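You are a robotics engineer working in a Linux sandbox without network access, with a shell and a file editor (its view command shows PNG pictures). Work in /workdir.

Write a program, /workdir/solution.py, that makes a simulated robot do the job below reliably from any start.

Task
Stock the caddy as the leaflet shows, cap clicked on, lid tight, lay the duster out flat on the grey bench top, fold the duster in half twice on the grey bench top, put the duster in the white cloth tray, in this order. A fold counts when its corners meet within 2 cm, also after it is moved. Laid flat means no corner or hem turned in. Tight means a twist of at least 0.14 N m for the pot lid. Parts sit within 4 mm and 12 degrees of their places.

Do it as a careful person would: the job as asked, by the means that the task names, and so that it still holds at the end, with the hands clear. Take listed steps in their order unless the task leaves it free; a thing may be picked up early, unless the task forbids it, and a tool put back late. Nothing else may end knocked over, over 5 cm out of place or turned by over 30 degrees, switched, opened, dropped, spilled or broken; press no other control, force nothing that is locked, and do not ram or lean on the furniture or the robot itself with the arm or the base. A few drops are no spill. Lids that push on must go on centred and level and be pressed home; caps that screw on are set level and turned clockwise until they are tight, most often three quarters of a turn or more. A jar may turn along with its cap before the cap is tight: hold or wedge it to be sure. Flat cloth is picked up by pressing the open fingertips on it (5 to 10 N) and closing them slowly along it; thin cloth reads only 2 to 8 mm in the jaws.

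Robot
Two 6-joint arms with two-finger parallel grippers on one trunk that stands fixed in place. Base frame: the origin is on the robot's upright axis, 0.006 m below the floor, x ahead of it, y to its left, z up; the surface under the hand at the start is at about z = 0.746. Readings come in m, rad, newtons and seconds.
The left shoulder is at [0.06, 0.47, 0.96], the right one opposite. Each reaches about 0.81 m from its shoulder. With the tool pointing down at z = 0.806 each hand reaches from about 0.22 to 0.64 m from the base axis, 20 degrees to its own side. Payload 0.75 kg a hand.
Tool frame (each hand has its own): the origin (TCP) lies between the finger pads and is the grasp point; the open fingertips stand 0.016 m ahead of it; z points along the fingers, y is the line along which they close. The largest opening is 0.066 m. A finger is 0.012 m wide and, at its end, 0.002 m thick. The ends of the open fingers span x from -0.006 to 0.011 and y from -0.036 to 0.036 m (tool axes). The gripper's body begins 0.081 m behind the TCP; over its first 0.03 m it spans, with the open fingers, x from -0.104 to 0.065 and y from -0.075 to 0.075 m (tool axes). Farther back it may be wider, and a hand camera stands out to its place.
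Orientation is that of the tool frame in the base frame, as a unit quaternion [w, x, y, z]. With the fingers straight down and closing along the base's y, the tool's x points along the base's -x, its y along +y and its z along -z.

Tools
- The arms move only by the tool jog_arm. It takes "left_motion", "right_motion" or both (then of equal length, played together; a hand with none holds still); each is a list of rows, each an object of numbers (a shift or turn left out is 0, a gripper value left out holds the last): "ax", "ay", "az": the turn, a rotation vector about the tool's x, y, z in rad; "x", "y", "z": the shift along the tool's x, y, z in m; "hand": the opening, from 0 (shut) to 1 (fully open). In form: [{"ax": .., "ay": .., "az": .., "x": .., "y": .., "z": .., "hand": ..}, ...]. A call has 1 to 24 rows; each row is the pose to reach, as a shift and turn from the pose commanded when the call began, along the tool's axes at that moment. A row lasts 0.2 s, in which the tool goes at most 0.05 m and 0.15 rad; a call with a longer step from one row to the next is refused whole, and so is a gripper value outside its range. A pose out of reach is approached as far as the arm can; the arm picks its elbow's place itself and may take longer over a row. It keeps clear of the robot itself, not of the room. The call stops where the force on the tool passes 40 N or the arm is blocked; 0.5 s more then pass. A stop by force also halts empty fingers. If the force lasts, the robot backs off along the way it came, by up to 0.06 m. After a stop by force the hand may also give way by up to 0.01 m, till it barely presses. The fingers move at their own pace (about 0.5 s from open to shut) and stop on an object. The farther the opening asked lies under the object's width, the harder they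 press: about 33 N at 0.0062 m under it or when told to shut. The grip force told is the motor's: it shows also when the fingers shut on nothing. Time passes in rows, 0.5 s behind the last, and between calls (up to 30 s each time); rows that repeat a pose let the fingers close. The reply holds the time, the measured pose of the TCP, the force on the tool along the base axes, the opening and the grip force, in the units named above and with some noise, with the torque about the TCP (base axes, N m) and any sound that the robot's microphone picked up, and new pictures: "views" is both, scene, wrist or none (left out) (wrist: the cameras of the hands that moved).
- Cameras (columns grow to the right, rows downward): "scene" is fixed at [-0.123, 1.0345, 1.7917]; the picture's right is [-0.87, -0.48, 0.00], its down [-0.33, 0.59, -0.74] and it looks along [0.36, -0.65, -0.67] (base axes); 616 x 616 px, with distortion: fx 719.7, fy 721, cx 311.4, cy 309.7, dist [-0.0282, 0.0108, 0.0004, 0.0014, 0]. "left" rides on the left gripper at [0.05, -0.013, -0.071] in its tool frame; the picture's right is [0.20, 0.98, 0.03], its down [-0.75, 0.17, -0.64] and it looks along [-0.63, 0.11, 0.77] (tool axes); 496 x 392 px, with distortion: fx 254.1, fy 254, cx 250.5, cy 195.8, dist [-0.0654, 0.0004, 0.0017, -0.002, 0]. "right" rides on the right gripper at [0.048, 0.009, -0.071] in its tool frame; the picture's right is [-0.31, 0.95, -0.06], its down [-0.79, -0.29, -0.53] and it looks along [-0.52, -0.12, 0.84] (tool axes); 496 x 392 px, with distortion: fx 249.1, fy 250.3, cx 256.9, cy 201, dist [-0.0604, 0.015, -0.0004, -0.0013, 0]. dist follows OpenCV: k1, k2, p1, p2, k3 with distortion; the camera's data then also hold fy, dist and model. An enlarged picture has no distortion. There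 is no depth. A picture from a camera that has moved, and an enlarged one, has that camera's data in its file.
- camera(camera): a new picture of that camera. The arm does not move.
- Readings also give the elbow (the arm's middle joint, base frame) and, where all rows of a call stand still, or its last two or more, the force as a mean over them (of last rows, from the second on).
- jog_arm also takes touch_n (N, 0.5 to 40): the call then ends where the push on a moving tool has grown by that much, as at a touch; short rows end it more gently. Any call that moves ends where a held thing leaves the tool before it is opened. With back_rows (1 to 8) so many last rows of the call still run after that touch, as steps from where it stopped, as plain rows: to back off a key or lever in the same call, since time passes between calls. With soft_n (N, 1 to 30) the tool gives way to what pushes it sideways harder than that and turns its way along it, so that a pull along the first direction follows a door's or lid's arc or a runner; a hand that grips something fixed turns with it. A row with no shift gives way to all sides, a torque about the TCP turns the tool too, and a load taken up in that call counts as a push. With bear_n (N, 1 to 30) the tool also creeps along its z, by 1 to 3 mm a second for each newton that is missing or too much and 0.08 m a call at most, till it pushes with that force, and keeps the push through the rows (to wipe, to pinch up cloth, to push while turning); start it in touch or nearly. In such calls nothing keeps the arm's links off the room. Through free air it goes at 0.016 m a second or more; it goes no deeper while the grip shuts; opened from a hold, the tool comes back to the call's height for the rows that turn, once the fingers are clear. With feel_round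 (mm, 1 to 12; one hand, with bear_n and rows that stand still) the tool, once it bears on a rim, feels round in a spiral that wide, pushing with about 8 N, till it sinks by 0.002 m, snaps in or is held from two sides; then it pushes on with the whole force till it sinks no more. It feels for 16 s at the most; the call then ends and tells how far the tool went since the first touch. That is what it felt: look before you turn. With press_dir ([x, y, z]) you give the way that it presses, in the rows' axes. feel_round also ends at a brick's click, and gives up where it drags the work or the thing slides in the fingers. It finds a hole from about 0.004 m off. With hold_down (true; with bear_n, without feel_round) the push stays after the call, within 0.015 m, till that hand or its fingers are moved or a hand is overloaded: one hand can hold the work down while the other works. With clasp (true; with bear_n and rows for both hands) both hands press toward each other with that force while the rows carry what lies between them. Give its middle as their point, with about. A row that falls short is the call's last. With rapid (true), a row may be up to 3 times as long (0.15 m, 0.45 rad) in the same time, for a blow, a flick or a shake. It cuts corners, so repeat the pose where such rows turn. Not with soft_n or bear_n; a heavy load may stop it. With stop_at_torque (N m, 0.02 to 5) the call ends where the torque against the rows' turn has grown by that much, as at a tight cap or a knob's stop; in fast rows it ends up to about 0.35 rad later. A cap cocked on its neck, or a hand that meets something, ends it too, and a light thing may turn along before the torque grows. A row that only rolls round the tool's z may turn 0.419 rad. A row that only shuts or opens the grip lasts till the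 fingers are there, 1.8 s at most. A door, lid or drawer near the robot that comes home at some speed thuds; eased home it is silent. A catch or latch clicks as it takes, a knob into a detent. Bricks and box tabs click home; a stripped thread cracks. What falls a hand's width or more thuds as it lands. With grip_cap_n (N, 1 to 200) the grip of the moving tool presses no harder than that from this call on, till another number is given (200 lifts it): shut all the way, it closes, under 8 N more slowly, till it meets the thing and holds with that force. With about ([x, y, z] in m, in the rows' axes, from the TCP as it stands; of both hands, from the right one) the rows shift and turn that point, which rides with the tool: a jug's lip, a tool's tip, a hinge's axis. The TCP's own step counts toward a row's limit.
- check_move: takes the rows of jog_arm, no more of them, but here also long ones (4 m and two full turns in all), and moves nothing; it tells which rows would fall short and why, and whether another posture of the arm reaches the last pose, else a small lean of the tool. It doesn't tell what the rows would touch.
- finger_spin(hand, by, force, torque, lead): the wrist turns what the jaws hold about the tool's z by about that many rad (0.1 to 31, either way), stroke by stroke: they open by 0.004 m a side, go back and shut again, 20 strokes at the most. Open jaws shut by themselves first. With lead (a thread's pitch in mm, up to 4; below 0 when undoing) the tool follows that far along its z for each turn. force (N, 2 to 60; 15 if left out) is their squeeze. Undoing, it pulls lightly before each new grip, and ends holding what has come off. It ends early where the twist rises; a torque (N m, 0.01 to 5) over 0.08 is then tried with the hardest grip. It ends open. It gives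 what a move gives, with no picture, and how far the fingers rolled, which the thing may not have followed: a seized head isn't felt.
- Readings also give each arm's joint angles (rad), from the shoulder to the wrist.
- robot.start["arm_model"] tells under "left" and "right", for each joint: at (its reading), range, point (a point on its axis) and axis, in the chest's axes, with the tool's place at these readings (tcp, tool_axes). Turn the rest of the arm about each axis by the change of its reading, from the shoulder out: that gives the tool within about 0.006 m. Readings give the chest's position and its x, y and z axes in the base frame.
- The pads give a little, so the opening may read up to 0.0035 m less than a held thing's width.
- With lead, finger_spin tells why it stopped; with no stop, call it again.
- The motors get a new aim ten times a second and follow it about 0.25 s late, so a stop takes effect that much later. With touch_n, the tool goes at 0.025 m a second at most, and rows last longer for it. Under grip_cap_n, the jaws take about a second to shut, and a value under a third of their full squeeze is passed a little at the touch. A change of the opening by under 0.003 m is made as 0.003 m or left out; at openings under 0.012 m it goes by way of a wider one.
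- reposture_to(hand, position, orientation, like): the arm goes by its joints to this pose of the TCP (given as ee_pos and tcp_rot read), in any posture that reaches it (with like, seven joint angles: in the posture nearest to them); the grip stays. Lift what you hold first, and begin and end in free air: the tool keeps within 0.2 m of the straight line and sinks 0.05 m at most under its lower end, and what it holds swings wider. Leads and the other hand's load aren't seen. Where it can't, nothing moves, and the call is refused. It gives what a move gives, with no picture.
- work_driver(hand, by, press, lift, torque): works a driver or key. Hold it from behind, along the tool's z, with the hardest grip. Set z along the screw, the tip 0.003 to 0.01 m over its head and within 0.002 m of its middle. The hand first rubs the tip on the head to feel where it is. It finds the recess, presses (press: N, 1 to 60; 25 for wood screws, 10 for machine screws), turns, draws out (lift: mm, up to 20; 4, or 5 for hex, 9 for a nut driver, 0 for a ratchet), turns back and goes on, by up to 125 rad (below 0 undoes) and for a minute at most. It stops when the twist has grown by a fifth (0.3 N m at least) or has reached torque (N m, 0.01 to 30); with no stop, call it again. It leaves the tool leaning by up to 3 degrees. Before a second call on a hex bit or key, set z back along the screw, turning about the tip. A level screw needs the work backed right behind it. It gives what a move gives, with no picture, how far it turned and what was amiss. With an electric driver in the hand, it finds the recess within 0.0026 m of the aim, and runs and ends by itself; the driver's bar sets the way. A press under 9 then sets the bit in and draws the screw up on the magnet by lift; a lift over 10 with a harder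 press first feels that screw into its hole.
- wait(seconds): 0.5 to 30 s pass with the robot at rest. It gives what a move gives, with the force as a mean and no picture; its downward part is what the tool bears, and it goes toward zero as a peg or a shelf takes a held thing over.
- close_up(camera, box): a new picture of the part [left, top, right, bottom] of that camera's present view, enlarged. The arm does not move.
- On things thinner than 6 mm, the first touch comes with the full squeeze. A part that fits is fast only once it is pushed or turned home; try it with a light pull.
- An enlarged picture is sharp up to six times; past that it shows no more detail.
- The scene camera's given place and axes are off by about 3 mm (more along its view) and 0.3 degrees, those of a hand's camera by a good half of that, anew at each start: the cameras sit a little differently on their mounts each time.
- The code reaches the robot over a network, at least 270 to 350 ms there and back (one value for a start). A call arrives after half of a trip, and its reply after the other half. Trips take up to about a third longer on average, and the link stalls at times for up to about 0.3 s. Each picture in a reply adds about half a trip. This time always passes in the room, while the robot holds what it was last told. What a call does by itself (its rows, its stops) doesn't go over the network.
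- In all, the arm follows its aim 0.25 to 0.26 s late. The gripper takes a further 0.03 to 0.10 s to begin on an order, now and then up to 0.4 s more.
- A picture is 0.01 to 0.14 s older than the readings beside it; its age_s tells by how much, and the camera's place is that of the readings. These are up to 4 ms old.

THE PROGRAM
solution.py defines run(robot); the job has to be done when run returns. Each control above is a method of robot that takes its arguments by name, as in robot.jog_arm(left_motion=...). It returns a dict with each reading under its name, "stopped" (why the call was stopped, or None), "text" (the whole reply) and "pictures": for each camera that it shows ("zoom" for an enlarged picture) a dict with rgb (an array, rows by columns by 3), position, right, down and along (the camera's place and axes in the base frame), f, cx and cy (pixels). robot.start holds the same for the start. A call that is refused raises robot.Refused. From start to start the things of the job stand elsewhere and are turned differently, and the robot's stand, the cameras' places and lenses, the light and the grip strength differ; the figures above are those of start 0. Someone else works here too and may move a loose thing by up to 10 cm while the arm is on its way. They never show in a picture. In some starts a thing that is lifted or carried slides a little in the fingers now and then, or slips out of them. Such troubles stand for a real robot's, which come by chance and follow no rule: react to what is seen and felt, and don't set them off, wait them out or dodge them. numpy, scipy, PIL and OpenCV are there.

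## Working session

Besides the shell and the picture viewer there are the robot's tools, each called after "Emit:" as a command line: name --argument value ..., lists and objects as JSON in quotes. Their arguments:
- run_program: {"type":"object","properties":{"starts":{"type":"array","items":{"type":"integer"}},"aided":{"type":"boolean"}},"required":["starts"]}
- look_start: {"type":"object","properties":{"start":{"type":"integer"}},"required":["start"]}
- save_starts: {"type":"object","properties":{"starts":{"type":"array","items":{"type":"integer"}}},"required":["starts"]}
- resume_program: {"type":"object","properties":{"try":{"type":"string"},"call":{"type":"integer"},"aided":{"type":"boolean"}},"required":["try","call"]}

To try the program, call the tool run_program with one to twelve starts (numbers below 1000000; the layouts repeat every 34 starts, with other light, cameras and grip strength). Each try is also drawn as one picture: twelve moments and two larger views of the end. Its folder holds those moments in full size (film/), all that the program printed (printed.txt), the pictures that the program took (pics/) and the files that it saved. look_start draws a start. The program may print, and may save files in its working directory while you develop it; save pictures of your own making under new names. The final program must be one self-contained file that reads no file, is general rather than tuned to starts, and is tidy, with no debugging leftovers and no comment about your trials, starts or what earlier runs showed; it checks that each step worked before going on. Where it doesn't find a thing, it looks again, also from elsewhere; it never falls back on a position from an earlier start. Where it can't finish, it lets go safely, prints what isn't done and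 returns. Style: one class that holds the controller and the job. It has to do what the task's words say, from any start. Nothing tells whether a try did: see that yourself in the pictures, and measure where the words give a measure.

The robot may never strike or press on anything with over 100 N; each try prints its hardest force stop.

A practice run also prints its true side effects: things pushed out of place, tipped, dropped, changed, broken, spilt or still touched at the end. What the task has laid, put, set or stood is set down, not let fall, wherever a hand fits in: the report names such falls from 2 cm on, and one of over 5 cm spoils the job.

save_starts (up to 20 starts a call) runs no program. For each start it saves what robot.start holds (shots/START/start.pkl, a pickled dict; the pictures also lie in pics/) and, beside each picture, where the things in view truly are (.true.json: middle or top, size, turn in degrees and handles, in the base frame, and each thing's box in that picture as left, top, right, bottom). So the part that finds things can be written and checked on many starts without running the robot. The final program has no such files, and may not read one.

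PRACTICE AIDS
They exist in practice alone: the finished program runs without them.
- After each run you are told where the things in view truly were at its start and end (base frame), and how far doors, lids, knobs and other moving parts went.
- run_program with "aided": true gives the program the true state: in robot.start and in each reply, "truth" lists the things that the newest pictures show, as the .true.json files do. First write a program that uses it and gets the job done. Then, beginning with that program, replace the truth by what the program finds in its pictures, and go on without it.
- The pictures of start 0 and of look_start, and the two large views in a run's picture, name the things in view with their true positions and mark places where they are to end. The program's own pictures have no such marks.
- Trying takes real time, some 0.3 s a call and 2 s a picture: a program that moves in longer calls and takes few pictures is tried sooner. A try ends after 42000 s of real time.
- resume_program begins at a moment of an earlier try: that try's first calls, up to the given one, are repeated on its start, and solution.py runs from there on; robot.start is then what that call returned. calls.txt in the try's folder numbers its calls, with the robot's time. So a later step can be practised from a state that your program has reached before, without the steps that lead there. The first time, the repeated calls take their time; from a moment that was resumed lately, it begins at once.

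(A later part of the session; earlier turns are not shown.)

Emit:
resume_program --try "013_start8" --call 150 --aided true

```text
start 8: the program ran to its end; ended at 380 s after 36 calls; force stops 0; side effects: none; picture: runs/014_start8/film.png
truly, at the start (base frame, m): care caddy middle [0.506, 0.292, 0.752], turned -72.0 degrees; spray can middle [0.313, 0.435, 0.787], turned -8.0 degrees; grease pot middle [0.398, 0.459, 0.763], turned 59.0 degrees; oil bottle middle [0.256, 0.177, 0.787], turned -63.0 degrees; wire brush middle [0.407, -0.386, 0.75], turned -71.0 degrees; brass rod middle [0.364, -0.401, 0.754], turned 57.0 degrees; polishing stone middle [0.317, -0.402, 0.755], turned -23.0 degrees; can cap middle [0.333, 0.29, 0.75], turned 75.0 degrees; pot lid middle [0.372, 0.174, 0.743], turned 154.0 degrees; duster middle [0.48, -0.038, 0.753], its own corners [[0.389, 0.001, 0.738], [0.392, -0.11, 0.738], [0.566, -0.027, 0.738], [0.48, 0.085, 0.738]], 33% lying open; grey bench top top [0.566, -0.018, 0.737], turned -83.0 degrees; white cloth tray top [0.633, -0.377, 0.741], turned -98.0 degrees
truly, at the end (base frame, m): care caddy middle [0.506, 0.292, 0.752], turned -72.0 degrees; spray can middle [0.313, 0.435, 0.787], turned -8.0 degrees; oil bottle middle [0.256, 0.177, 0.787], turned -63.0 degrees; wire brush middle [0.407, -0.386, 0.75], turned -71.0 degrees; brass rod middle [0.364, -0.401, 0.754], turned 57.0 degrees; polishing stone middle [0.317, -0.402, 0.755], turned -23.0 degrees; can cap middle [0.333, 0.29, 0.75], turned 75.0 degrees; pot lid middle [0.372, 0.174, 0.743], turned 154.0 degrees; duster middle [0.4, -0.06, 0.744], its own corners [[0.434, 0.045, 0.741], [0.427, 0.043, 0.738], [0.438,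 0.014, 0.738], [0.425, 0.034, 0.752]], 26% lying open; grey bench top top [0.566, -0.018, 0.737], turned -83.0 degrees; white cloth tray top [0.633, -0.377, 0.741], turned -98.0 degrees; tool rest middle [0.357, -0.424, 0.743], turned -123.0 degrees; cloth tray middle [0.633, -0.377, 0.749], turned -98.0 degrees; leaflet middle [0.707, 0.273, 0.869], turned -90.0 degrees
```

```bash
cd /workdir; tmp/last.sh 4 400 10
```

```text
/workdir/runs/014_start8
[152 305.9] start [[271, 121, 1], [304, -226, 1], [569, -205, 11], [533, 137, 11]] 0.97 0.011 [0.0305, 0.0295] 2 {}
[155 312.7] pressed left [0.5 0.6 6.9] [ 1.08 -1.11  2.07] lean 0.0
[155 312.7] pressed right [-1.9 -1.9  6.4] [3.02 3.9  1.82] lean 0.0
[157 322.7] grab left 0.0019 [0.1 1.5 6.9] [2.16 0.04 1.9 ]
[158 322.7] grab right 0.0019 [ 0.9 -0.2  6.9] [6.28 5.5  1.83]
[161 326.5] hang [[395, 137, 21], [430, -217, 19], [442, -217, 23], [408, 127, 26]] 0.08 0.155 [0.0019, 0.0019] 66 {}
[170 342.8] fold1 [[454, 144, 3], [491, -209, 1], [488, -210, 13], [453, 132, 13]] 0.5 0.013 [0.0202, 0.0202] 112 {}
[170 342.8] MARK fold1 real 112 cpu 1
[173 349.7] pressed right [-5.  -5.2  5.5] [1.06 2.61 2.51] lean 0.0
[175 358.8] grab right 0.0029 [-2.1 -2.4  5.8] [3.73 5.37 2.52]
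[178 362.6] hang [[430, -25, 12], [430, -48, 11], [444, -61, 29], [426, -20, 28]] 0.08 0.218 [0.0202, 0.0029] 178 {}
[186 379.2] fold2 [[436, 42, 4], [429, 40, 1], [440, 11, 1], [427, 31, 15]] 0.26 0.026 [0.0202, 0.0197] 257 {}
[186 379.2] MARK fold2 real 257 cpu 1
```

View /workdir/tmp/a.png

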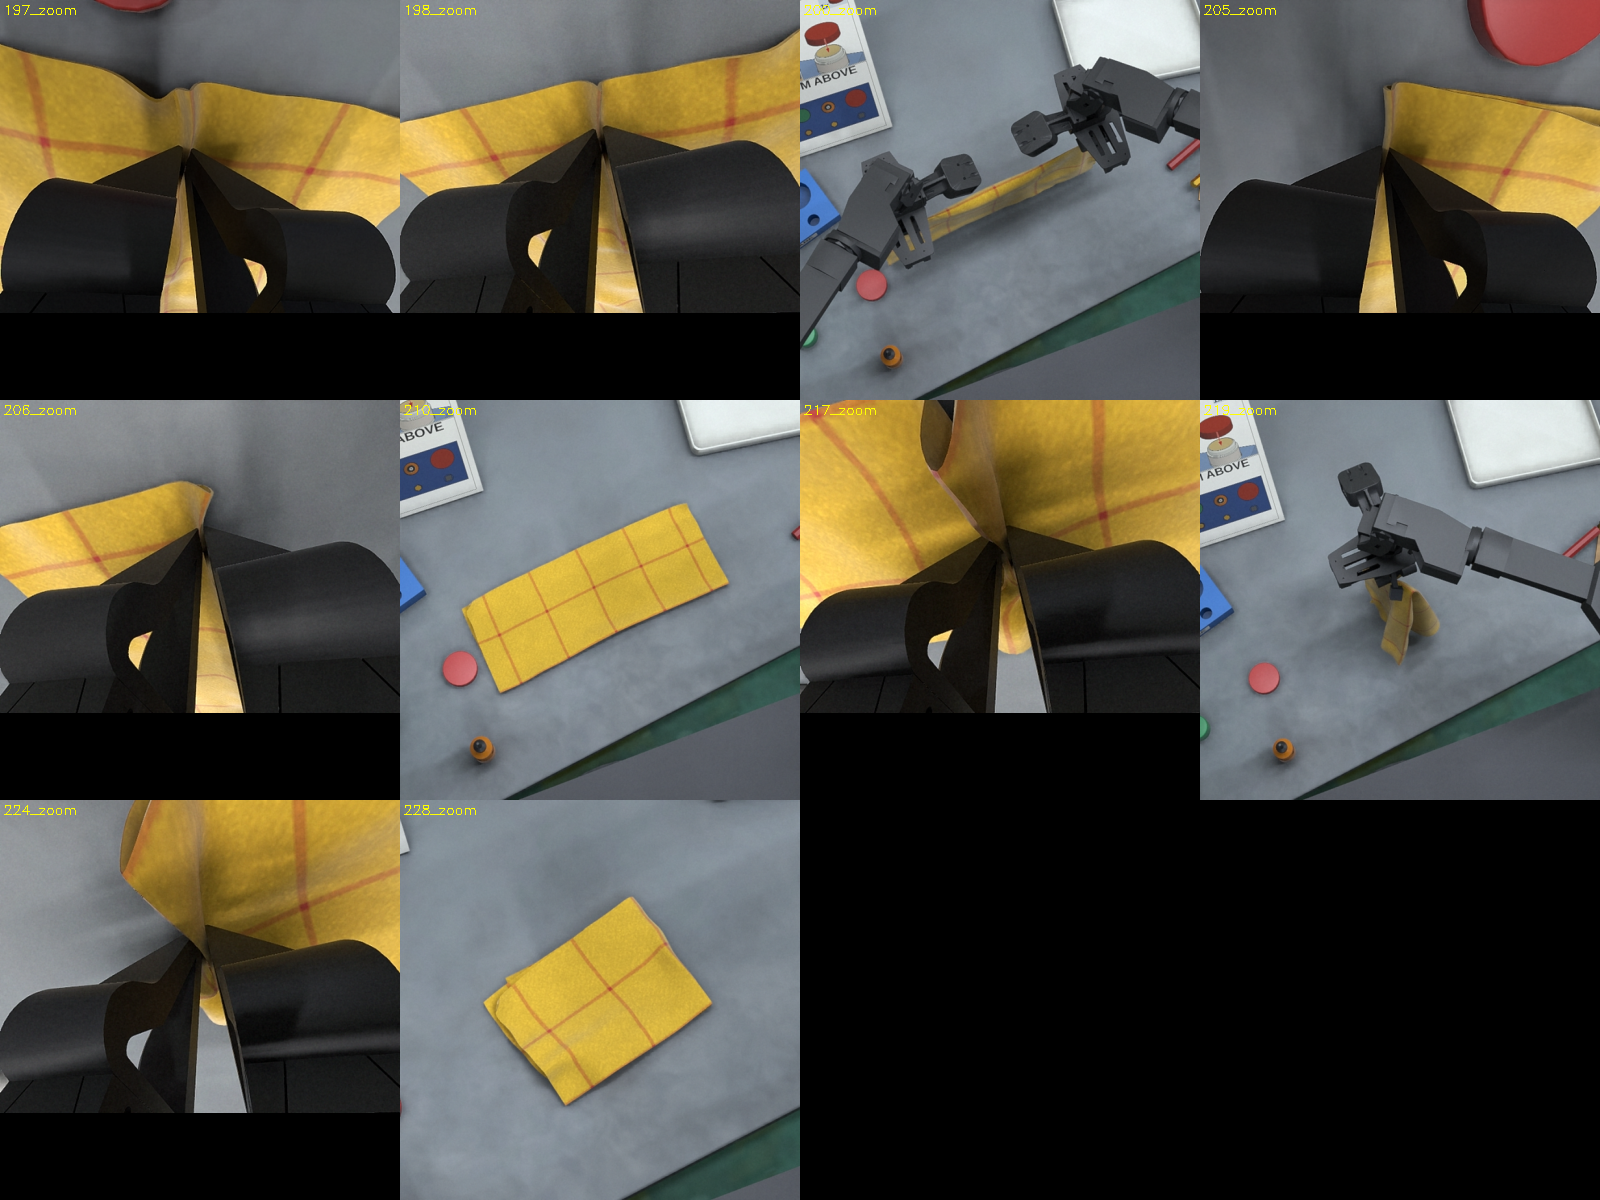

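```bash
cd /workdir && python3 - <<'E'
s=open('src/20_vision.py').read()
s=s.replace('''def caddy_outline(eye):
    """Edges are given as points, directions and the colour that the eye sees on their left."""
    top = box_corners(CADDY_SIZE)[:4]
    return ([arc_outline(np.array([x, y, CADDY_SIZE[2]]), r, 2 * np.pi, 0, "blue", 0.0025)
             for x, y, r in HOLES.values()]
            + [line_outline(top[i], top[i - 1], "blue", 0.004) for i in range(4)])
''','''def frame_outline(corners, colour):
    return [line_outline(corners[i], corners[(i - 1) % 4], colour, 0.004) for i in range(4)]


def caddy_outline(eye):
    """Edges are given as points, directions and the colour that the eye sees on their left."""
    return ([arc_outline(np.array([x, y, CADDY_SIZE[2]]), r, 2 * np.pi, 0, "blue", 0.0025)
             for x, y, r in HOLES.values()] + frame_outline(box_corners(CADDY_SIZE), "blue"))
''')
s=s.replace('''def trace_edges(''','''def outline_of(name):
    """The function that gives a thing's edges for a place of the eye."""
    if name in BANDS:
        return lambda eye: band_outline(BANDS[name], eye)
    if name == "caddy":
        return caddy_outline
    if name == "leaflet":
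        board = np.array([EX, unit(LEAFLET_RISE), 0 * UP])
        edges = (frame_outline((box_corners((0.138, 0.069, 0)) + [0.13, 0.0655, 0]) @ board, "blue") * 2
                 + frame_outline(box_corners((LEAFLET_WIDTH, length(LEAFLET_RISE), 0)) @ board
                                 + LEAFLET_RISE / 2, "any"))
    elif name == "tray":
        edges = frame_outline(box_corners(TRAY_SIZE), "light")
    else:
        edges = frame_outline(box_corners(REST_SIZE), "wood")
    return lambda eye: edges


def likely_poses(view, outline, centres, yaws, gap):
    """The poses, the best first, at which an outline has its colours inside and not outside."""
    tiles = np.unique(np.round(centres[:, 0] / 0.1) * 1000 + np.round(centres[:, 1] / 0.1), return_inverse=True)[1]
    found = []
    for tile, yaw in itertools.product(np.unique(tiles), yaws):
        spots, rotation = centres[tiles == tile], about_z(yaw)
        eye = (view["eye"] - spots.mean(0)) @ rotation
        edges = outline(eye)
        stride = max(1, sum(len(edge[0]) for edge in edges) // 45)
        scores = []
        for points, directions, colour in edges:
            across = gap * unit(np.cross(eye - points, directions))
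            pixels = [project(view, spots[:, None] + side[::stride] @ rotation.T)
                      for side in (points + across, points - across)]
            inner, outer = (sample(view["image"] if colour == "any" else tint(view, colour), side) for side in pixels)
            step = 3 * length(inner - outer) if colour == "any" else inner - outer
            scores.append(np.clip(step * (3 if colour in ("light", "blue") else 1), -1, 1)
                          * in_picture(view, pixels[0]) * in_picture(view, pixels[1]))
        score = np.hstack(scores).mean(1) if scores else np.zeros(1)
        found.append((score.max(), pose(rotation, spots[score.argmax()])))
    distinct = []
    for score, frame in sorted(found, key=lambda entry: -entry[0])[:200]:
        if all(length(frame[:3, 3] - other[:3, 3]) > 0.025 for _, other in distinct):
            distinct.append((score, frame))
    return distinct


def trace_edges(''')
s=s.replace('''        elif colour == "white":
            share = ramp(value, 1.05, 1.35) * ramp(saturation, 0.3, 0.18)
''','''        elif colour == "light":
            share = 2 * np.clip(value * (1 - saturation) - 0.8, 0, 1)
''')
open('src/20_vision.py','w').write(s)
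E
cat > tmp/f1.py <<'E'
import sys;sys.path.insert(0,'/workdir')
from dev.util import *
import time
ims=[]
for i in range(34):
    st=pickle.load(open(f'shots/{i}/start.pkl','rb'))
    T={x['name']:x for x in json.load(open(f'shots/{i}/pics/000_scene.true.json'))['things']}
    class Rb: start=st
    j=Job(Rb);c=(j.tool('left')[:3,3]+j.tool('right')[:3,3])/2;lv=[x['foot_top_z'][0] for x in T.values() if 'foot_top_z' in x][0]
    j.balance('scene',np.array([c[0]+.15,c[1],lv]));v=make_view(st['pictures']['scene'],j.scene_frame,j.grey['scene']);s=f'{i:2d}';t0=time.time()
    for n in sys.argv[1:]:
        big=n not in BANDS;cell=.008 if big else .004
        g=level_grid(np.array([.48,0,lv]),.8,cell).reshape(-1,3);g=g[(abs(g[:,0]-.48)<.33)];g=g[in_picture(v,project(v,g))]
        yaws=[0] if not big else np.arange(-1.9,-.6,.1) if n=='leaflet' else np.arange(0,np.pi,np.pi/24)
        r=likely_poses(v,outline_of(n),g,yaws,.008 if big else .003)
        t=T.get('cloth tray' if n=='tray' else TRUE[n])
        if t is None: s+=f' {n} ({r[0][0]:.2f})';continue
        p=np.array(t['centre'])
        if n=='leaflet':p=p-about_z(np.radians(t['yaw']))@[0,.09,0]
        d=[length(flat(f[:3,3]-p)) for _,f in r];k=int(np.argmin(d))
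        s+=f' {n} {r[k][0]:.2f}/{r[k==0][0]:.2f} {d[k]*1000:.0f}'+(f' RANK{k}' if k else '')
        if big: s+=f" y{np.degrees(wrap(2*(bearing(r[k][1][:,0])-np.radians(t['yaw'])))/2):.0f}"
    print(s,round(time.time()-t0,1))
E
python3 build.py -; python3 tmp/f1.py can oil pot cap lid tray rest leaflet
```

```text
 0 can 0.72/0.56 1 oil 0.85/0.45 1 pot 0.95/0.60 5 cap 0.94/0.80 4 lid 0.00/0.41 26 RANK51 tray 0.64/0.65 11 RANK1 y2 rest 0.59/0.50 7 y1 leaflet (0.87) 10.9
 1 can 0.57/0.41 11 oil 0.88/0.43 14 pot 0.91/0.60 11 cap 0.00/0.60 34 RANK59 lid 0.81/0.33 16 tray 0.68/0.62 12 y1 rest 0.83/0.64 10 y-1 leaflet (0.88) 10.7
 2 can 0.63/0.54 9 oil 0.80/0.55 13 pot 0.89/0.53 11 cap 0.78/0.78 10 RANK1 lid 0.90/0.38 8 tray 0.68/0.63 9 y3 rest 0.79/0.81 4 RANK1 y3 leaflet (0.72) 11.6
 3 can 0.62/0.50 12 oil 0.89/0.38 10 pot 1.00/0.58 11 cap 0.85/0.75 8 lid 0.99/0.45 14 tray 0.46/0.68 22 RANK7 y3 rest 0.79/0.58 8 y-0 leaflet (0.88) 10.6
 4 can 0.59/0.47 3 oil 0.70/0.43 1 pot 0.96/0.48 2 cap 0.84/0.68 2 lid 0.95/0.37 2 tray (0.63) rest 0.76/0.60 10 y-2 leaflet (0.81) 9.9
 5 can 0.27/0.41 9 RANK6 oil 0.78/0.36 4 pot 0.10/0.67 8 RANK15 cap 0.66/0.45 5 lid 0.99/0.30 4 tray (0.85) rest 0.68/0.54 10 y-2 leaflet (0.82) 9.3
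 6 can 0.69/0.45 8 oil 0.89/0.33 12 pot 0.89/0.68 9 cap 0.58/0.71 9 RANK1 lid 0.97/0.42 9 tray 0.46/0.63 18 RANK6 y1 rest 0.22/0.51 15 RANK26 y41 leaflet (0.77) 10.3
 7 can 0.53/0.55 5 RANK1 oil 0.00/0.56 48 RANK41 pot 0.97/0.49 4 cap 0.89/0.54 4 lid 0.85/0.36 3 tray (0.99) rest 0.45/0.56 12 RANK4 y2 leaflet (0.94) 10.1
 8 can 0.45/0.59 4 RANK2 oil 0.46/0.54 4 RANK1 pot 0.99/0.53 4 cap 0.96/0.62 4 lid 0.39/0.34 4 tray (0.97) rest (0.63) leaflet (0.83) 10.7
 9 can 0.46/0.53 4 RANK1 oil 0.68/0.42 1 pot 0.17/0.56 6 RANK13 cap 0.91/0.48 1 lid 0.15/0.32 0 RANK4 tray 0.77/0.61 6 y3 rest 0.81/0.52 7 y-2 leaflet (0.87) 10.5
10 can 0.18/0.58 26 RANK10 oil 0.78/0.38 18 pot 0.91/0.55 17 cap 0.96/0.62 22 lid 0.59/0.42 24 tray 0.91/0.61 13 y4 rest 0.91/0.59 2 y4 leaflet (0.87) 11.0
11 can 0.57/0.45 10 oil 0.35/0.33 12 pot 0.93/0.46 15 cap 0.97/0.56 14 lid 0.08/0.97 11 RANK10 tray 0.47/0.73 19 RANK7 y-70 rest 0.71/0.61 9 y12 leaflet (0.84) 11.5
12 can 0.68/0.42 6 oil 0.89/0.36 10 pot 0.88/0.55 13 cap 0.71/0.76 11 RANK1 lid 0.89/0.42 13 tray (0.56) rest 0.79/0.53 6 y-2 leaflet (0.85) 11.0
13 can 0.70/0.47 2 oil 0.75/0.32 1 pot 0.94/0.47 3 cap 0.78/0.75 2 lid 0.96/0.40 2 tray 0.45/0.57 9 RANK7 y2 rest 0.66/0.52 15 y-8 leaflet 0.83/0.66 9 y3 11.3
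14 can 0.75/0.57 10 oil 0.87/0.37 11 pot 0.91/0.55 8 cap 0.96/0.75 11 lid 1.00/0.39 9 tray 0.55/0.64 18 RANK4 y85 rest 0.52/0.60 19 RANK1 y-2 leaflet (0.93) 11.0
15 can 0.41/0.49 6 RANK1 oil 0.77/0.41 6 pot 0.91/0.54 7 cap 0.95/0.40 5 lid 0.97/0.27 6 tray 0.98/0.71 8 y0 rest 0.41/0.83 9 RANK5 y-82 leaflet (0.80) 11.7
16 can 0.75/0.52 8 oil 0.92/0.36 9 pot 0.96/0.58 9 cap 0.90/0.79 9 lid 0.90/0.30 7 tray (0.64) rest 0.54/0.75 19 RANK2 y87 leaflet (0.88) 11.7
17 can 0.72/0.54 8 oil 0.95/0.36 8 pot 1.00/0.57 8 cap 0.96/0.79 7 lid 0.98/0.38 10 tray 0.70/0.70 1 y5 rest 0.36/0.81 9 RANK13 y84 leaflet (0.86) 11.7
18 can 0.44/0.48 9 RANK1 oil 0.76/0.39 15 pot 0.98/0.63 10 cap 0.78/0.49 13 lid 0.97/0.22 11 tray (0.90) rest 0.61/0.59 1 y-1 leaflet (0.85) 13.0
19 can 0.49/0.48 3 oil 0.74/0.31 5 pot 0.66/0.54 3 cap 0.90/0.45 4 lid 0.37/0.38 4 RANK2 tray (0.77) rest 0.81/0.60 7 y-3 leaflet (0.88) 12.5
20 can 0.51/0.46 17 oil 0.63/0.26 19 pot 0.90/0.54 15 cap 0.81/0.52 16 lid 0.96/0.32 17 tray 0.68/0.57 15 y0 rest 0.67/0.50 14 y4 leaflet (0.84) 12.0
21 can 0.57/0.45 6 oil 0.82/0.41 19 pot 0.69/0.65 16 cap 0.80/0.64 8 lid 0.95/0.34 9 tray (0.75) rest 0.79/0.58 15 y4 leaflet (0.82) 12.7
22 can 0.63/0.47 6 oil 0.69/0.39 10 pot 0.72/0.58 11 cap 0.80/0.80 9 RANK1 lid 0.82/0.39 10 tray 0.31/0.59 14 RANK32 y-15 rest 0.78/0.51 14 y-6 leaflet (0.72) 12.7
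23 can 0.74/0.57 4 oil 0.98/0.41 3 pot 0.94/0.51 5 cap 0.87/0.86 5 lid 0.20/0.41 14 RANK6 tray (0.77) rest 0.91/0.57 10 y3 leaflet (0.81) 12.3
24 can 0.57/0.45 8 oil 0.81/0.44 8 pot 0.46/0.59 11 RANK5 cap 0.82/0.59 11 lid 0.95/0.34 9 tray (0.85) rest 0.86/0.53 5 y5 leaflet (0.91) 11.8
25 can 0.72/0.47 10 oil 0.90/0.30 5 pot 0.96/0.53 6 cap 0.69/0.69 3 lid 0.94/0.39 8 tray (0.68) rest (0.91) leaflet (0.82) 12.6
26 can 0.66/0.26 8 oil 0.85/0.35 7 pot 0.79/0.68 5 cap (0.68) lid 0.95/0.35 6 tray 0.92/0.58 8 y5 rest 0.85/0.64 9 y4 leaflet (0.65) 7.9
27 can 0.64/0.46 6 oil 0.68/0.48 4 pot 0.67/0.48 1 cap 0.83/0.83 4 lid 0.96/0.41 3 tray 0.91/0.71 6 y0 rest 0.79/0.53 23 y2 leaflet (0.91) 12.0
28 can 0.13/0.51 2 RANK27 oil 0.78/0.39 1 pot 0.94/0.53 3 cap 0.83/0.57 4 lid 0.96/0.30 1 tray 0.54/0.86 12 RANK5 y53 rest 0.76/0.67 4 y0 leaflet 0.91/0.68 5 y2 13.4
29 can 0.57/0.32 10 oil 0.79/0.42 8 pot 0.96/0.56 13 cap 0.42/0.69 12 RANK1 lid 0.93/0.32 8 tray 0.30/0.60 49 RANK53 y11 rest 0.59/0.77 10 RANK1 y79 leaflet (0.87) 12.8
30 can 0.60/0.52 6 oil 0.83/0.35 7 pot 0.90/0.64 9 cap 0.89/0.73 5 lid 0.24/0.27 17 RANK2 tray (0.91) rest 0.86/0.60 7 y5 leaflet (0.86) 12.6
31 can 0.70/0.51 8 oil 0.85/0.40 10 pot 0.94/0.55 9 cap 0.95/0.66 10 lid 0.97/0.36 10 tray (0.65) rest 0.69/0.66 2 y-3 leaflet (0.91) 12.0
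32 can 0.51/0.51 19 RANK1 oil 0.86/0.36 14 pot 0.98/0.61 16 cap 0.70/0.71 20 RANK1 lid 0.93/0.39 15 tray 0.30/0.67 61 RANK55 y67 rest 0.42/0.65 13 RANK4 y-5 leaflet (0.85) 12.1
33 can 0.57/0.52 2 oil 0.77/0.33 4 pot 0.93/0.62 6 cap 0.76/0.72 5 lid 0.85/0.37 1 tray 0.45/0.69 2 RANK8 y-2 rest 0.72/0.61 16 y4 leaflet (0.85) 12.2
```

```bash
cd /workdir && python3 - <<'E'
s=open('src/10_head.py').read()
s=s.replace("TIPS = np.array([0.003, 0.0, TIP])\n","TIPS = np.array([0.003, 0.0, TIP])\nPADS = np.array([0.003, 0.0, 0.01])\n")
s=s.replace("# Coloured bands:",'''GRIP_AT = {"can": 0.064, "oil": 0.046, "pot": 0.038, "cap": 0.014, "lid": 0.009}
# Coloured bands:''')
open('src/10_head.py','w').write(s)
s=open('src/40_look.py').read()
s=s.replace("x = least_squares(misfit, x, max_nfev=5).x","x = least_squares(misfit, x, max_nfev=5).x")
open('src/40_look.py','w').write(s)
E
cat > src/50_find.py <<'E'

    # ------------------------------------------------------------ finding things

    def work_area(self, cell):
        spots = level_grid(np.array([0.48, 0.0, self.level]), 0.85, cell).reshape(-1, 3)
        reach = np.min([length(flat(spots - SHOULDER[hand])) for hand in HANDS], 0)
        return spots[(reach < 0.86) & (spots[:, 0] > 0.1)]

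    def extent(self, name, frame=None, margin=0.0):
        """The corners of a box round a thing."""
        frame = self.place[name] if frame is None else frame
        if name == "leaflet":
            return carry(frame, box_corners((LEAFLET_WIDTH + 2 * margin, 0.146 + 2 * margin, 0.27)) + [0, 0.073, 0])
        size = BOXES[name] if name in BOXES else (2 * RADIUS[name], 2 * RADIUS[name], HEIGHT[name])
        return carry(frame, box_corners(np.array(size) + [2 * margin, 2 * margin, 0]))

    def on_leaflet(self, view, points):
        """Whether points show against the leaflet, whose prints look like the things."""
        if "leaflet" not in self.place:
            return np.zeros(len(points), bool)
        local = inverse(self.place["leaflet"])
        eye, points = carry(local, view["eye"]), carry(local, points)
        normal = np.cross(EX, unit(LEAFLET_RISE))
        hits = eye + (points - eye) * (eye @ normal / np.maximum((eye - points) @ normal, 1e-6))[:, None]
        return (np.abs(hits[:, 0]) < LEAFLET_WIDTH / 2) & (hits[:, 2] > 0) & (points @ normal < 0.01)

    def guesses(self, name, view, centres):
        """Likely poses of a thing that stands on the bench."""
        outline = outline_of(name)
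        if name == "leaflet":
            probe = np.array([0.03, -0.13, 0.06])
        else:
            probe = self.extent(name, np.eye(4))[0, 2] * (0.5 if name in ("can", "oil") else 1.0) * UP
            centres = centres[~self.on_leaflet(view, centres + probe)]
        colour = cv2.dilate(tint(view, outline(EX + UP)[0][2]), np.ones((3, 3) if name in BANDS else (25, 25)))
        centres = centres[sample(colour, project(view, (centres + probe)[None, :32000]))[0] > 0.15] if len(centres) <= 32000 else np.vstack([part[sample(colour, project(view, part[None] + probe))[0] > 0.15] for part in np.array_split(centres, 8)])
        if not len(centres):
            return []
        if name in BANDS:
            return likely_poses(view, outline, centres, [0.0], 0.003)
        if name == "leaflet":
            return likely_poses(view, outline, centres, np.arange(-2.5, -0.6, 0.1), 0.008)
        size = BOXES[name]
        grid = level_grid(centres.mean(0) + 0.8 * probe, np.abs(centres - centres.mean(0)).max() + size[0], 0.005)
        chart = sample(np.minimum(tint(view, outline(UP)[0][2]), 1), project(view, grid))
        chart *= ~self.on_leaflet(view, grid.reshape(-1, 3)).reshape(chart.shape)
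        found = []
        for _ in range(3):
            score, top = match_pattern(chart, grid, lambda x, y: slab_pattern(x, y, size), 0.7 * max(size) + 0.02,
                                       np.arange(0, np.pi, 0.1))[0]
            found.append((score, shifted(top, -0.8 * probe)))
            chart *= length(grid - top[:3, 3]) > 0.7 * max(size)
        return found

    def confirm(self, name, camera, guess, doubt=0.02):
        """Look closely where a thing is thought to stand; gives how well it fits, and its pose."""
        view = self.look(camera, self.extent(name, guess, doubt))
        found = self.guesses(name, view, level_grid(guess[:3, 3], doubt, 0.002 if name in BANDS else 0.005).reshape(-1, 3))
        if not found:
            return 0.0, guess
        small = name in BANDS
        frame, shares, _ = fit_pose([view], outline_of(name), found[0][1], [0, 0, 0.1 * (not small), 0.01, 0.01, 0],
                                    (0.004, 0.002, 0.001) if small else (0.012, 0.007, 0.004))
        self.note('confirm', name, camera, found[0][0], shares[0], frame[:3, 3] * 1000, np.degrees(bearing(frame[:, 0])), self.miss(name, frame))  #D
        self.draw(view, outline_of(name), frame, name)  #D
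        return (shares[0] if small else found[0][0]), frame

    def search(self, name, camera, view):
        """Look for a thing all over a view, and note its place if it is there."""
        best = (0.0, None)
        for score, guess in self.guesses(name, view, self.work_area(0.004 if name in BANDS else 0.008))[:4]:
            taken = [other for other, frame in self.place.items() if other != name and other != "rest"
                     and segment_gap(self.extent(other).mean(0), view["eye"], guess[:3, 3] + 0.013 * UP) < 0.022]
            if score > 0.25 and best[0] < 0.75 and not (name == "cap" and "can" in taken):
                best = max(best, self.confirm(name, camera, guess), key=lambda entry: entry[0])
        if best[0] > (0.6 if name in BANDS else 0.3):
            self.place[name] = best[1]

    def survey(self, names):
        """Find things with the scene camera, moving the arms out of its way."""
        for name in names:
            self.place.pop(name, None)
        view = self.look("scene")
        for name in names:
            self.search(name, "scene", view)
E
cat > src/60_stock.py <<'E'

    # ------------------------------------------------------------ picking and placing

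    def ease(self, hand, tool, width, skip, load=None):
        """How good a pose is that is reached from above: the more, the better; None if it won't do."""
        q = self.posture(hand, tool)
        if joint_room(q) < 0:
            return None
        above = [self.posture(hand, shifted(tool, rise * UP)) for rise in (0.02, 0.045, 0.075)]
        gap = min(self.clearance(hand, p, width, (*skip, "bench"), load) for p in [q, *above])
        if gap < 0.001 or joint_room(above[-1]) < -0.02 or carry(tool, hand_points(width))[:, 2].min() < self.level + 0.001:
            return None
        return min(gap, 0.02) * 50 + min(joint_room(q), 0.2)

    def best_placing(self, hand, load, seat, skip):
        """The best tool pose that puts a held thing upright at a place: (ease, pose) or None."""
        name, grip = load
        options = []
        upright = pose(np.eye(3), seat) @ inverse(grip)
        start = bearing(seat - SHOULDER[hand]) - bearing(np.cross(upright[:3, 1], UP))
        for yaw in np.arange(-8, 9) * 0.2:
            tool = hinge(about_z(start + yaw), seat) @ upright
            ease = self.ease(hand, tool, 2 * RADIUS[name] + 0.01, skip, load)
            if ease is not None:
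                options.append((ease - 0.1 * abs(yaw), tool))
        return max(options, key=lambda option: option[0], default=None)

    def best_hold(self, hand, name, lean):
        spot = carry(self.place[name], GRIP_AT[name] * UP)
        options = []
        for yaw in np.arange(-8, 9) * 0.2:
            rotation = pointing_down(bearing(spot - SHOULDER[hand]) + yaw, lean)
            tool = pose(rotation, spot - rotation @ PADS)
            ease = self.ease(hand, tool, 2 * RADIUS[name] + 0.016, (name,))
            if ease is not None:
                options.append((ease - 0.1 * abs(yaw) - lean, tool))
        return max(options, key=lambda option: option[0], default=None)

    def set_jaws(self, hand, width, **options):
        return self.play({hand: [self.aim[hand]]}, {hand: width}, **options)

    def hole(self, name, height=CADDY_FLOOR):
        return carry(self.place["caddy"], [*HOLES[name][:2], height])
E
python3 - <<'E'
s=open('/workdir/src/20_vision.py').read()
s=s.replace('''def line_outline(''','''def slab_pattern(x, y, size):
    out = outside_box(x, y, size)
    return np.where(out < 0, 1.0, -1.0 * (out < 0.2 * min(size[:2])))


def line_outline(''')
open('/workdir/src/20_vision.py','w').write(s)
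s=open('/workdir/dev/harness.py').read()
s=s.replace("    def done(self)",'''    def to_true(self):
        c = self.caddy0; return pose(about_z(np.radians(c[0]['yaw'])), np.array(c[0]['centre']) - [0, 0, .015]) @ inverse(c[1])
    def miss(self, name, frame):
        if not hasattr(self, 'caddy0'): self.caddy0 = (self.true('caddy'), self.place['caddy'])
        t = self.truth.get('cloth tray') if name == 'tray' else self.true(name)
        if not t or not self.caddy0[0]: return ''
        c = np.array(t['centre']); mine = carry(self.to_true(), self.extent(name, frame).mean(0))
        return 'vs truth', ((mine - c) * 1000).round(1).tolist(), t.get('yaw'), t.get('tilt')
    def draw(self, view, outline, frame, tag):
        im = (view['image'] * 150).clip(0, 255).astype(np.uint8)[..., ::-1].copy()
        for o, f in zip(*((outline, frame) if isinstance(outline, list) else ([outline], [frame]))):
            for e in o(carry(inverse(f), view['eye'])):
                for p in project(view, carry(f, e[0])): cv2.circle(im, tuple(int(v) for v in np.clip(p, -9, 9999) + .5), 1, (255, 0, 255), -1)
        cv2.imwrite(f'fit_{self.n:03d}_{len(os.listdir(".")):03d}_{tag}.jpg', im)
    def done(self)''')
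open('/workdir/dev/harness.py','w').write(s)
E
cat > tmp/s0.py <<'E'
def setup(j):
    c=(j.tool('left')[:3,3]+j.tool('right')[:3,3])/2; c=np.array([c[0]+.15,c[1],j.level])
    for cam in j.wide: j.balance(cam,c)
    j.find_caddy(); j.survey(['leaflet','tray','rest','can','oil','pot','cap','lid'])
    j.adopt_truth([n for n in ['leaflet','tray','rest','can','oil','pot','cap','lid'] if n not in j.place])
    h='right';j.calibrate(h)
    for n,d,yaws in (('tray',.36,(0,)),('rest',.3,(0,1.2))):
        if n not in j.place: continue
        p=j.place[n][:3,3]
        for yw in yaws:
            j.travel(h,np.clip(j.posture(h,j.viewing_pose(h,p,pointing_down(bearing(p-SHOULDER[h])+yw,.1 if n=='tray' else .0),d)),JOINT_LOW,JOINT_HIGH));j.confirm(n,h,j.place[n],.04 if n=='tray' else .06)
    j.travel(h,j.resting_posture(h,away_from=j.caddy_corners()));j.calibrate('left')
    j.mark('cal')
def pick(j,h,n,leans=(0,.2,.35,.5,.65,.8,.95)):
    for k in range(2):
        o=[x for x in (j.best_hold(h,n,l) for l in leans) if x];seat=j.hole({'cap':'can','lid':'pot'}.get(n,n),{'cap':.084,'lid':.048}.get(n,.004))
        o=[(e+b[0],T) for e,T in o for b in [j.best_placing(h,(n,inverse(T)@j.place[n]),seat,('caddy',{'cap':'can','lid':'pot'}.get(n)))] if b]
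        e,T=max(o,key=lambda x:x[0]);w=2*RADIUS[n]+.016;up=HEIGHT[n]-GRIP_AT[n]+.035
        if k==0: j.travel(h,j.posture(h,shifted(T,up*UP)),w);s,F=j.confirm(n,h,j.place[n],.008);j.place[n]=F if s>.3 else j.place[n]
    j.slide(h,shifted(T,up*UP));j.slide(h,T,.015);j.settle(h,T,PADS,.001,3);j.note('before grip',(j.tool(h)-T)[:3,3]*1000,'lean',np.arccos(-T[2,2]))
    j.set_jaws(h,0);j.note('gripped',j.width(h),(j.tool(h)-T)[:3,3]*1000)
    g=inverse(j.tool(h))@j.place.pop(n);g[1,3]-=carry(g,GRIP_AT[n]*UP)[1];j.held[h]=(n,g);j.slide(h,shifted(T,.07*UP));return seat
def measure(j,h,around):
    n,g=j.held[h];F=j.tool(h)@g;pts=np.vstack([j.extent(n,F,.008),around+box_corners((.07,.07,0))])
    V=[j.look(h,pts),j.look('scene',pts)];F=j.tool(h)@g
    Cs=[fit_pose([v],caddy_outline,j.place['caddy'],[0,0,.03,.004,.004,0],(.004,.002,.001)) for v in V]
    for v,C in zip(V,Cs): j.note('  caddy in view',C[1],(carry(C[0]@inverse(j.place['caddy']),around)-around)*1000)
    for vs in ([V[0]],[V[1]],V):
        G,sh,_=fit_pose(vs,outline_of(n),F,[.03,.03,0,.002,.002,.002],(.003,.002,.001),GRIP_AT[n]*UP);j.note('  fit',sh,(G-F)[:3,3]*1000,np.degrees(G[:2,2]),np.degrees(F[:2,2]))
    for v,C in zip(V,Cs): j.draw(v,[outline_of(n),caddy_outline],[G,C[0]],'held_'+n)
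    j.note(j.miss(n,G));j.held[h]=(n,inverse(j.tool(h))@G);j.place['caddy']=Cs[1][0] if Cs[1][1][0]>.15 else j.place['caddy']
def foot(j,h): return carry(j.tool(h),j.held[h][1][:3,3])
E
cat tmp/s0.py - > tmp/x4.py <<'E'
def experiment(j):
    setup(j);h='left'
    for n in ('can','oil','pot'):
        seat=pick(j,h,n);top=seat+.026*UP
        T=j.best_placing(h,j.held[h],seat,('caddy',))[1];j.travel(h,j.posture(h,shifted(T,.075*UP)));j.slide(h,shifted(T,.038*UP),.012)
        measure(j,h,top);seat=j.hole(n);top=seat+.026*UP;T=j.best_placing(h,j.held[h],seat,('caddy',))[1]
        j.slide(h,shifted(T,.029*UP),.005);j.note('over',(foot(j,h)-top)*1000);j.settle(h,shifted(T,.029*UP),j.held[h][1][:3,3],.0007,3);j.note('settled',(foot(j,h)-top)*1000)
        j.play({h:j.lead(h,[j.posture(h,shifted(T,z*UP)) for z in (.027,.025,.023,.021)])});j.note('down',(foot(j,h)-top)*1000,j.force(h))
        d=[float(x) for x in -j.tool(h)[2,:3]]
        if foot(j,h)[2]>top[2]-.002:
            j.play({h:[j.aim[h]]*3},bear_n=8,feel_round=4,press_dir=d);j.note('felt',(foot(j,h)-top)*1000,j.force(h));measure(j,h,top)
        j.play({h:[j.aim[h]]*14},bear_n=6,press_dir=d);j.note('borne',(foot(j,h)-top)*1000,j.force(h));measure(j,h,top)
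        j.set_jaws(h,2*RADIUS[n]+.01);j.place[n]=pose(np.eye(3),j.hole(n));j.held[h]=None;j.slide(h,shifted(j.tool(h),.075*UP));j.look('scene',j.caddy_corners(margin=.03));j.note('END',n,j.miss(n,j.place[n]),j.true(n).get('foot_top_z'),j.true('caddy'))
    j.mark('row')
E
python3 build.py tmp/x4.py; python3 - <<'E'
import sys;sys.path.insert(0,'/workdir')
from dev.util import *
st=pickle.load(open(f'shots/13/start.pkl','rb'))
class Rb: start=st
j=Job(Rb);j.balance('scene',np.array([.5,0,.74]));v=make_view(st['pictures']['scene'],j.scene_frame,j.grey['scene'])
for n in ['leaflet','tray','rest','can','oil','pot','cap','lid']:
    t=time.time();g=j.guesses(n,v,j.work_area(.004 if n in BANDS else .008));j.place[n]=g[0][1];print(n,[(round(float(s),2),f[:2,3]) for s,f in g[:2]],round(time.time()-t,1))
t=time.time();print(j.best_hold('left','can',0)[0],time.time()-t)
E
```

```text
leaflet [(0.79, array([0.67, 0.32])), (0.68, array([0.68, 0.35]))] 0.7
tray [(0.51, array([ 1.46, -0.97])), (0.47, array([ 1.46, -0.7 ]))] 0.9
rest [(0.67, array([ 0.33, -0.27])), (0.6, array([ 0.57, -0.09]))] 0.4
can [(0.65, array([0.48, 0.22])), (0.44, array([0.34, 0.26]))] 0.1
oil [(0.8, array([0.38, 0.4 ])), (0.31, array([0.39, 0.15]))] 0.0
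pot [(0.97, array([0.39, 0.15])), (0.45, array([0.55, 0.11]))] 0.0
cap [(0.8, array([0.49, 0.19])), (0.71, array([0.34, 0.24]))] 0.1
lid [(0.98, array([0.4 , 0.27])), (0.29, array([ 0.38, -0.29]))] 0.0
1.2 0.027476787567138672
```

```bash
cd /workdir && python3 - <<'E'
s=open('src/20_vision.py').read()
s=s.replace("def match_pattern(chart, grid, pattern, half, yaws):","def match_pattern(chart, grid, pattern, half, yaws, allowed=True):")
s=s.replace("best = np.unravel_index(score.argmax(), score.shape)","best = np.unravel_index((score + 9 * allowed).argmax(), score.shape)")
s=s.replace('''    """The image at a two-dimensional array of pixel positions; 0 outside of it."""
    return cv2.remap(image, np.clip(pixels, -9, 9999).astype(np.float32), None, cv2.INTER_LINEAR)
''','''    """The image at an array of pixel positions; 0 outside of it."""
    count = pixels.size // 2
    table = np.resize(np.clip(pixels, -9, 9999).astype(np.float32), (count // 256 + 1, 256, 2))
    values = cv2.remap(image, table, None, cv2.INTER_LINEAR).reshape(-1, *image.shape[2:])
    return values[:count].reshape(pixels.shape[:-1] + image.shape[2:])
''')
open('src/20_vision.py','w').write(s)
s=open('src/50_find.py').read()
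a=s.index("        centres = centres[sample(colour");b=s.index("        if not len(centres)")
s=s[:a]+"        centres = centres[sample(colour, project(view, centres + probe)) > 0.15]\n"+s[b:]
s=s.replace('''        found = []
        for _ in range(3):''','''        allowed, found = np.zeros(chart.shape, bool), []
        allowed[tuple(np.round((centres - grid[0, 0])[:, 1::-1] / 0.005).astype(int).T)] = True
        for _ in range(3):''')
s=s.replace("np.arange(0, np.pi, 0.1))[0]","np.arange(0, np.pi, 0.1), allowed)[0]")
open('src/50_find.py','w').write(s)
E
python3 build.py tmp/x4.py
```

```text
(no output)
```

Emit:
run_program --starts '[1,3,18]' --aided true

```text
start 1: the program ran to its end; ended at 203 s after 122 calls; force stops 0; side effects: none; picture: runs/015_start1/film.png
truly, at the start (base frame, m): care caddy middle [0.513, 0.212, 0.761], turned -91.0 degrees; spray can middle [0.39, 0.393, 0.797], turned -151.0 degrees; grease pot middle [0.378, 0.129, 0.772], turned 153.0 degrees; oil bottle middle [0.536, 0.396, 0.796], turned 115.0 degrees; wire brush middle [0.392, -0.287, 0.765], turned -106.0 degrees; brass rod middle [0.349, -0.27, 0.764], turned 78.0 degrees; polishing stone middle [0.304, -0.289, 0.76], turned 76.0 degrees; can cap middle [0.353, -0.014, 0.76], turned 99.0 degrees; pot lid middle [0.381, -0.121, 0.753], turned 28.0 degrees; duster middle [0.554, -0.073, 0.764], its own corners [[0.469, -0.009, 0.747], [0.477, -0.124, 0.765], [0.623, -0.083, 0.747], [0.597, 0.039, 0.747]], 29% lying open; tool rest middle [0.35, -0.245, 0.752], turned -104.0 degrees; cloth tray middle [0.532, -0.421, 0.759], turned -106.0 degrees
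truly, at the end (base frame, m): care caddy middle [0.514, 0.212, 0.761], turned -91.0 degrees; spray can middle [0.534, 0.275, 0.804], turned -159.0 degrees; grease pot middle [0.531, 0.153, 0.779], turned 131.0 degrees; oil bottle middle [0.532, 0.216, 0.803], turned 38.0 degrees; wire brush middle [0.392, -0.287, 0.765], turned -106.0 degrees; brass rod middle [0.349, -0.27, 0.764], turned 78.0 degrees; polishing stone middle [0.304, -0.289, 0.76], turned 76.0 degrees; can cap middle [0.353, -0.014, 0.76], turned 99.0 degrees; pot lid middle [0.381, -0.121, 0.753], turned 28.0 degrees; duster middle [0.554, -0.073, 0.764], its own corners [[0.469, -0.009, 0.747], [0.477, -0.124, 0.765], [0.623, -0.083, 0.747], [0.597, 0.039, 0.747]], 29% lying open; grey bench top top [0.595, -0.093, 0.746], turned -88.0 degrees; white cloth tray top [0.532, -0.421, 0.75], turned -106.0 degrees; leaflet middle [0.757, 0.261, 0.879], turned -92.0 degrees; tool rest middle [0.35, -0.245, 0.752], turned -104.0 degrees; cloth tray middle [0.532, -0.421, 0.759], turned -106.0 degrees

start 3: the program ran to its end; ended at 200 s after 121 calls; force stops 0; side effects: none; picture: runs/015_start3/film.png
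truly, at the start (base frame, m): care caddy middle [0.56, 0.248, 0.753], turned -86.0 degrees; spray can middle [0.459, 0.28, 0.789], turned -164.0 degrees; grease pot middle [0.317, 0.144, 0.764], turned 140.0 degrees; oil bottle middle [0.421, 0.415, 0.788], turned -47.0 degrees; wire brush middle [0.373, -0.386, 0.757], turned 16.0 degrees; brass rod middle [0.33, -0.399, 0.756], turned 158.0 degrees; polishing stone middle [0.287, -0.408, 0.751], turned -22.0 degrees; can cap middle [0.299, 0.298, 0.752], turned -24.0 degrees; pot lid middle [0.598, 0.078, 0.745], turned -112.0 degrees; duster middle [0.517, -0.079, 0.757], its own corners [[0.454, -0.006, 0.739], [0.416, -0.115, 0.739], [0.597, -0.098, 0.739], [0.584, 0.037, 0.739]], 30% lying open; white cloth tray top [0.659, -0.365, 0.742], turned -108.0 degrees; tool rest middle [0.355, -0.406, 0.744], turned -22.0 degrees; cloth tray middle [0.659, -0.365, 0.751], turned -108.0 degrees
truly, at the end (base frame, m): care caddy middle [0.561, 0.248, 0.753], turned -86.0 degrees; spray can middle [0.575, 0.312, 0.796], turned -155.0 degrees; grease pot middle [0.581, 0.192, 0.771], turned -82.0 degrees; oil bottle middle [0.579, 0.253, 0.795], turned -115.0 degrees; wire brush middle [0.373, -0.386, 0.757], turned 16.0 degrees; brass rod middle [0.33, -0.399, 0.756], turned 158.0 degrees; polishing stone middle [0.287, -0.408, 0.751], turned -22.0 degrees; can cap middle [0.299, 0.298, 0.752], turned -24.0 degrees; pot lid middle [0.598, 0.078, 0.745], turned -112.0 degrees; duster middle [0.517, -0.079, 0.757], its own corners [[0.454, -0.006, 0.739], [0.416, -0.115, 0.739], [0.597, -0.098, 0.739], [0.584, 0.037, 0.739]], 30% lying open; white cloth tray top [0.659, -0.365, 0.742], turned -108.0 degrees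; leaflet middle [0.781, 0.25, 0.871], turned -99.0 degrees; tool rest middle [0.355, -0.406, 0.744], turned -22.0 degrees

start 18: the program ran to its end; ended at 217 s after 120 calls; force stops 0; side effects: care caddy is still touched; picture: runs/015_start18/film.png
truly, at the start (base frame, m): care caddy middle [0.677, 0.264, 0.746], turned -112.0 degrees; spray can middle [0.394, 0.281, 0.781], turned -112.0 degrees; grease pot middle [0.512, 0.337, 0.757], turned -109.0 degrees; oil bottle middle [0.427, 0.118, 0.781], turned -106.0 degrees; wire brush middle [0.401, -0.224, 0.75], turned -82.0 degrees; brass rod middle [0.358, -0.212, 0.746], turned -82.0 degrees; polishing stone middle [0.315, -0.198, 0.737], turned -170.0 degrees; can cap middle [0.623, 0.112, 0.744], turned -90.0 degrees; pot lid middle [0.408, 0.374, 0.737], turned -120.0 degrees; duster middle [0.557, -0.104, 0.748], its own corners [[0.514, -0.011, 0.734], [0.455, -0.128, 0.732], [0.632, -0.146, 0.732], [0.649, -0.021, 0.741]], 29% lying open; grey bench top top [0.625, -0.054, 0.731], turned -97.0 degrees; white cloth tray top [0.636, -0.376, 0.735], turned -92.0 degrees; tool rest middle [0.399, -0.255, 0.737], turned -82.0 degrees
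truly, at the end (base frame, m): care caddy middle [0.665, 0.27, 0.746], turned -111.0 degrees; spray can middle [0.704, 0.323, 0.788], turned -133.0 degrees; grease pot middle [0.513, 0.334, 0.757], turned -101.0 degrees; oil bottle middle [0.683, 0.268, 0.788], turned -13.0 degrees; wire brush middle [0.401, -0.224, 0.75], turned -82.0 degrees; brass rod middle [0.358, -0.212, 0.746], turned -82.0 degrees; polishing stone middle [0.315, -0.198, 0.737], turned -170.0 degrees; can cap middle [0.623, 0.112, 0.744], turned -90.0 degrees; pot lid middle [0.408, 0.374, 0.737], turned -120.0 degrees; duster middle [0.557, -0.104, 0.748], its own corners [[0.514, -0.011, 0.734], [0.455, -0.128, 0.732], [0.632, -0.146, 0.732], [0.649, -0.021, 0.741]], 29% lying open; grey bench top top [0.625, -0.054, 0.731], turned -97.0 degrees; white cloth tray top [0.636, -0.376, 0.735], turned -92.0 degrees; leaflet middle [0.868, 0.261, 0.863], turned -96.0 degrees; tool rest middle [0.399, -0.255, 0.737], turned -82.0 degrees; cloth tray middle [0.636, -0.376, 0.743], turned -92.0 degrees
```

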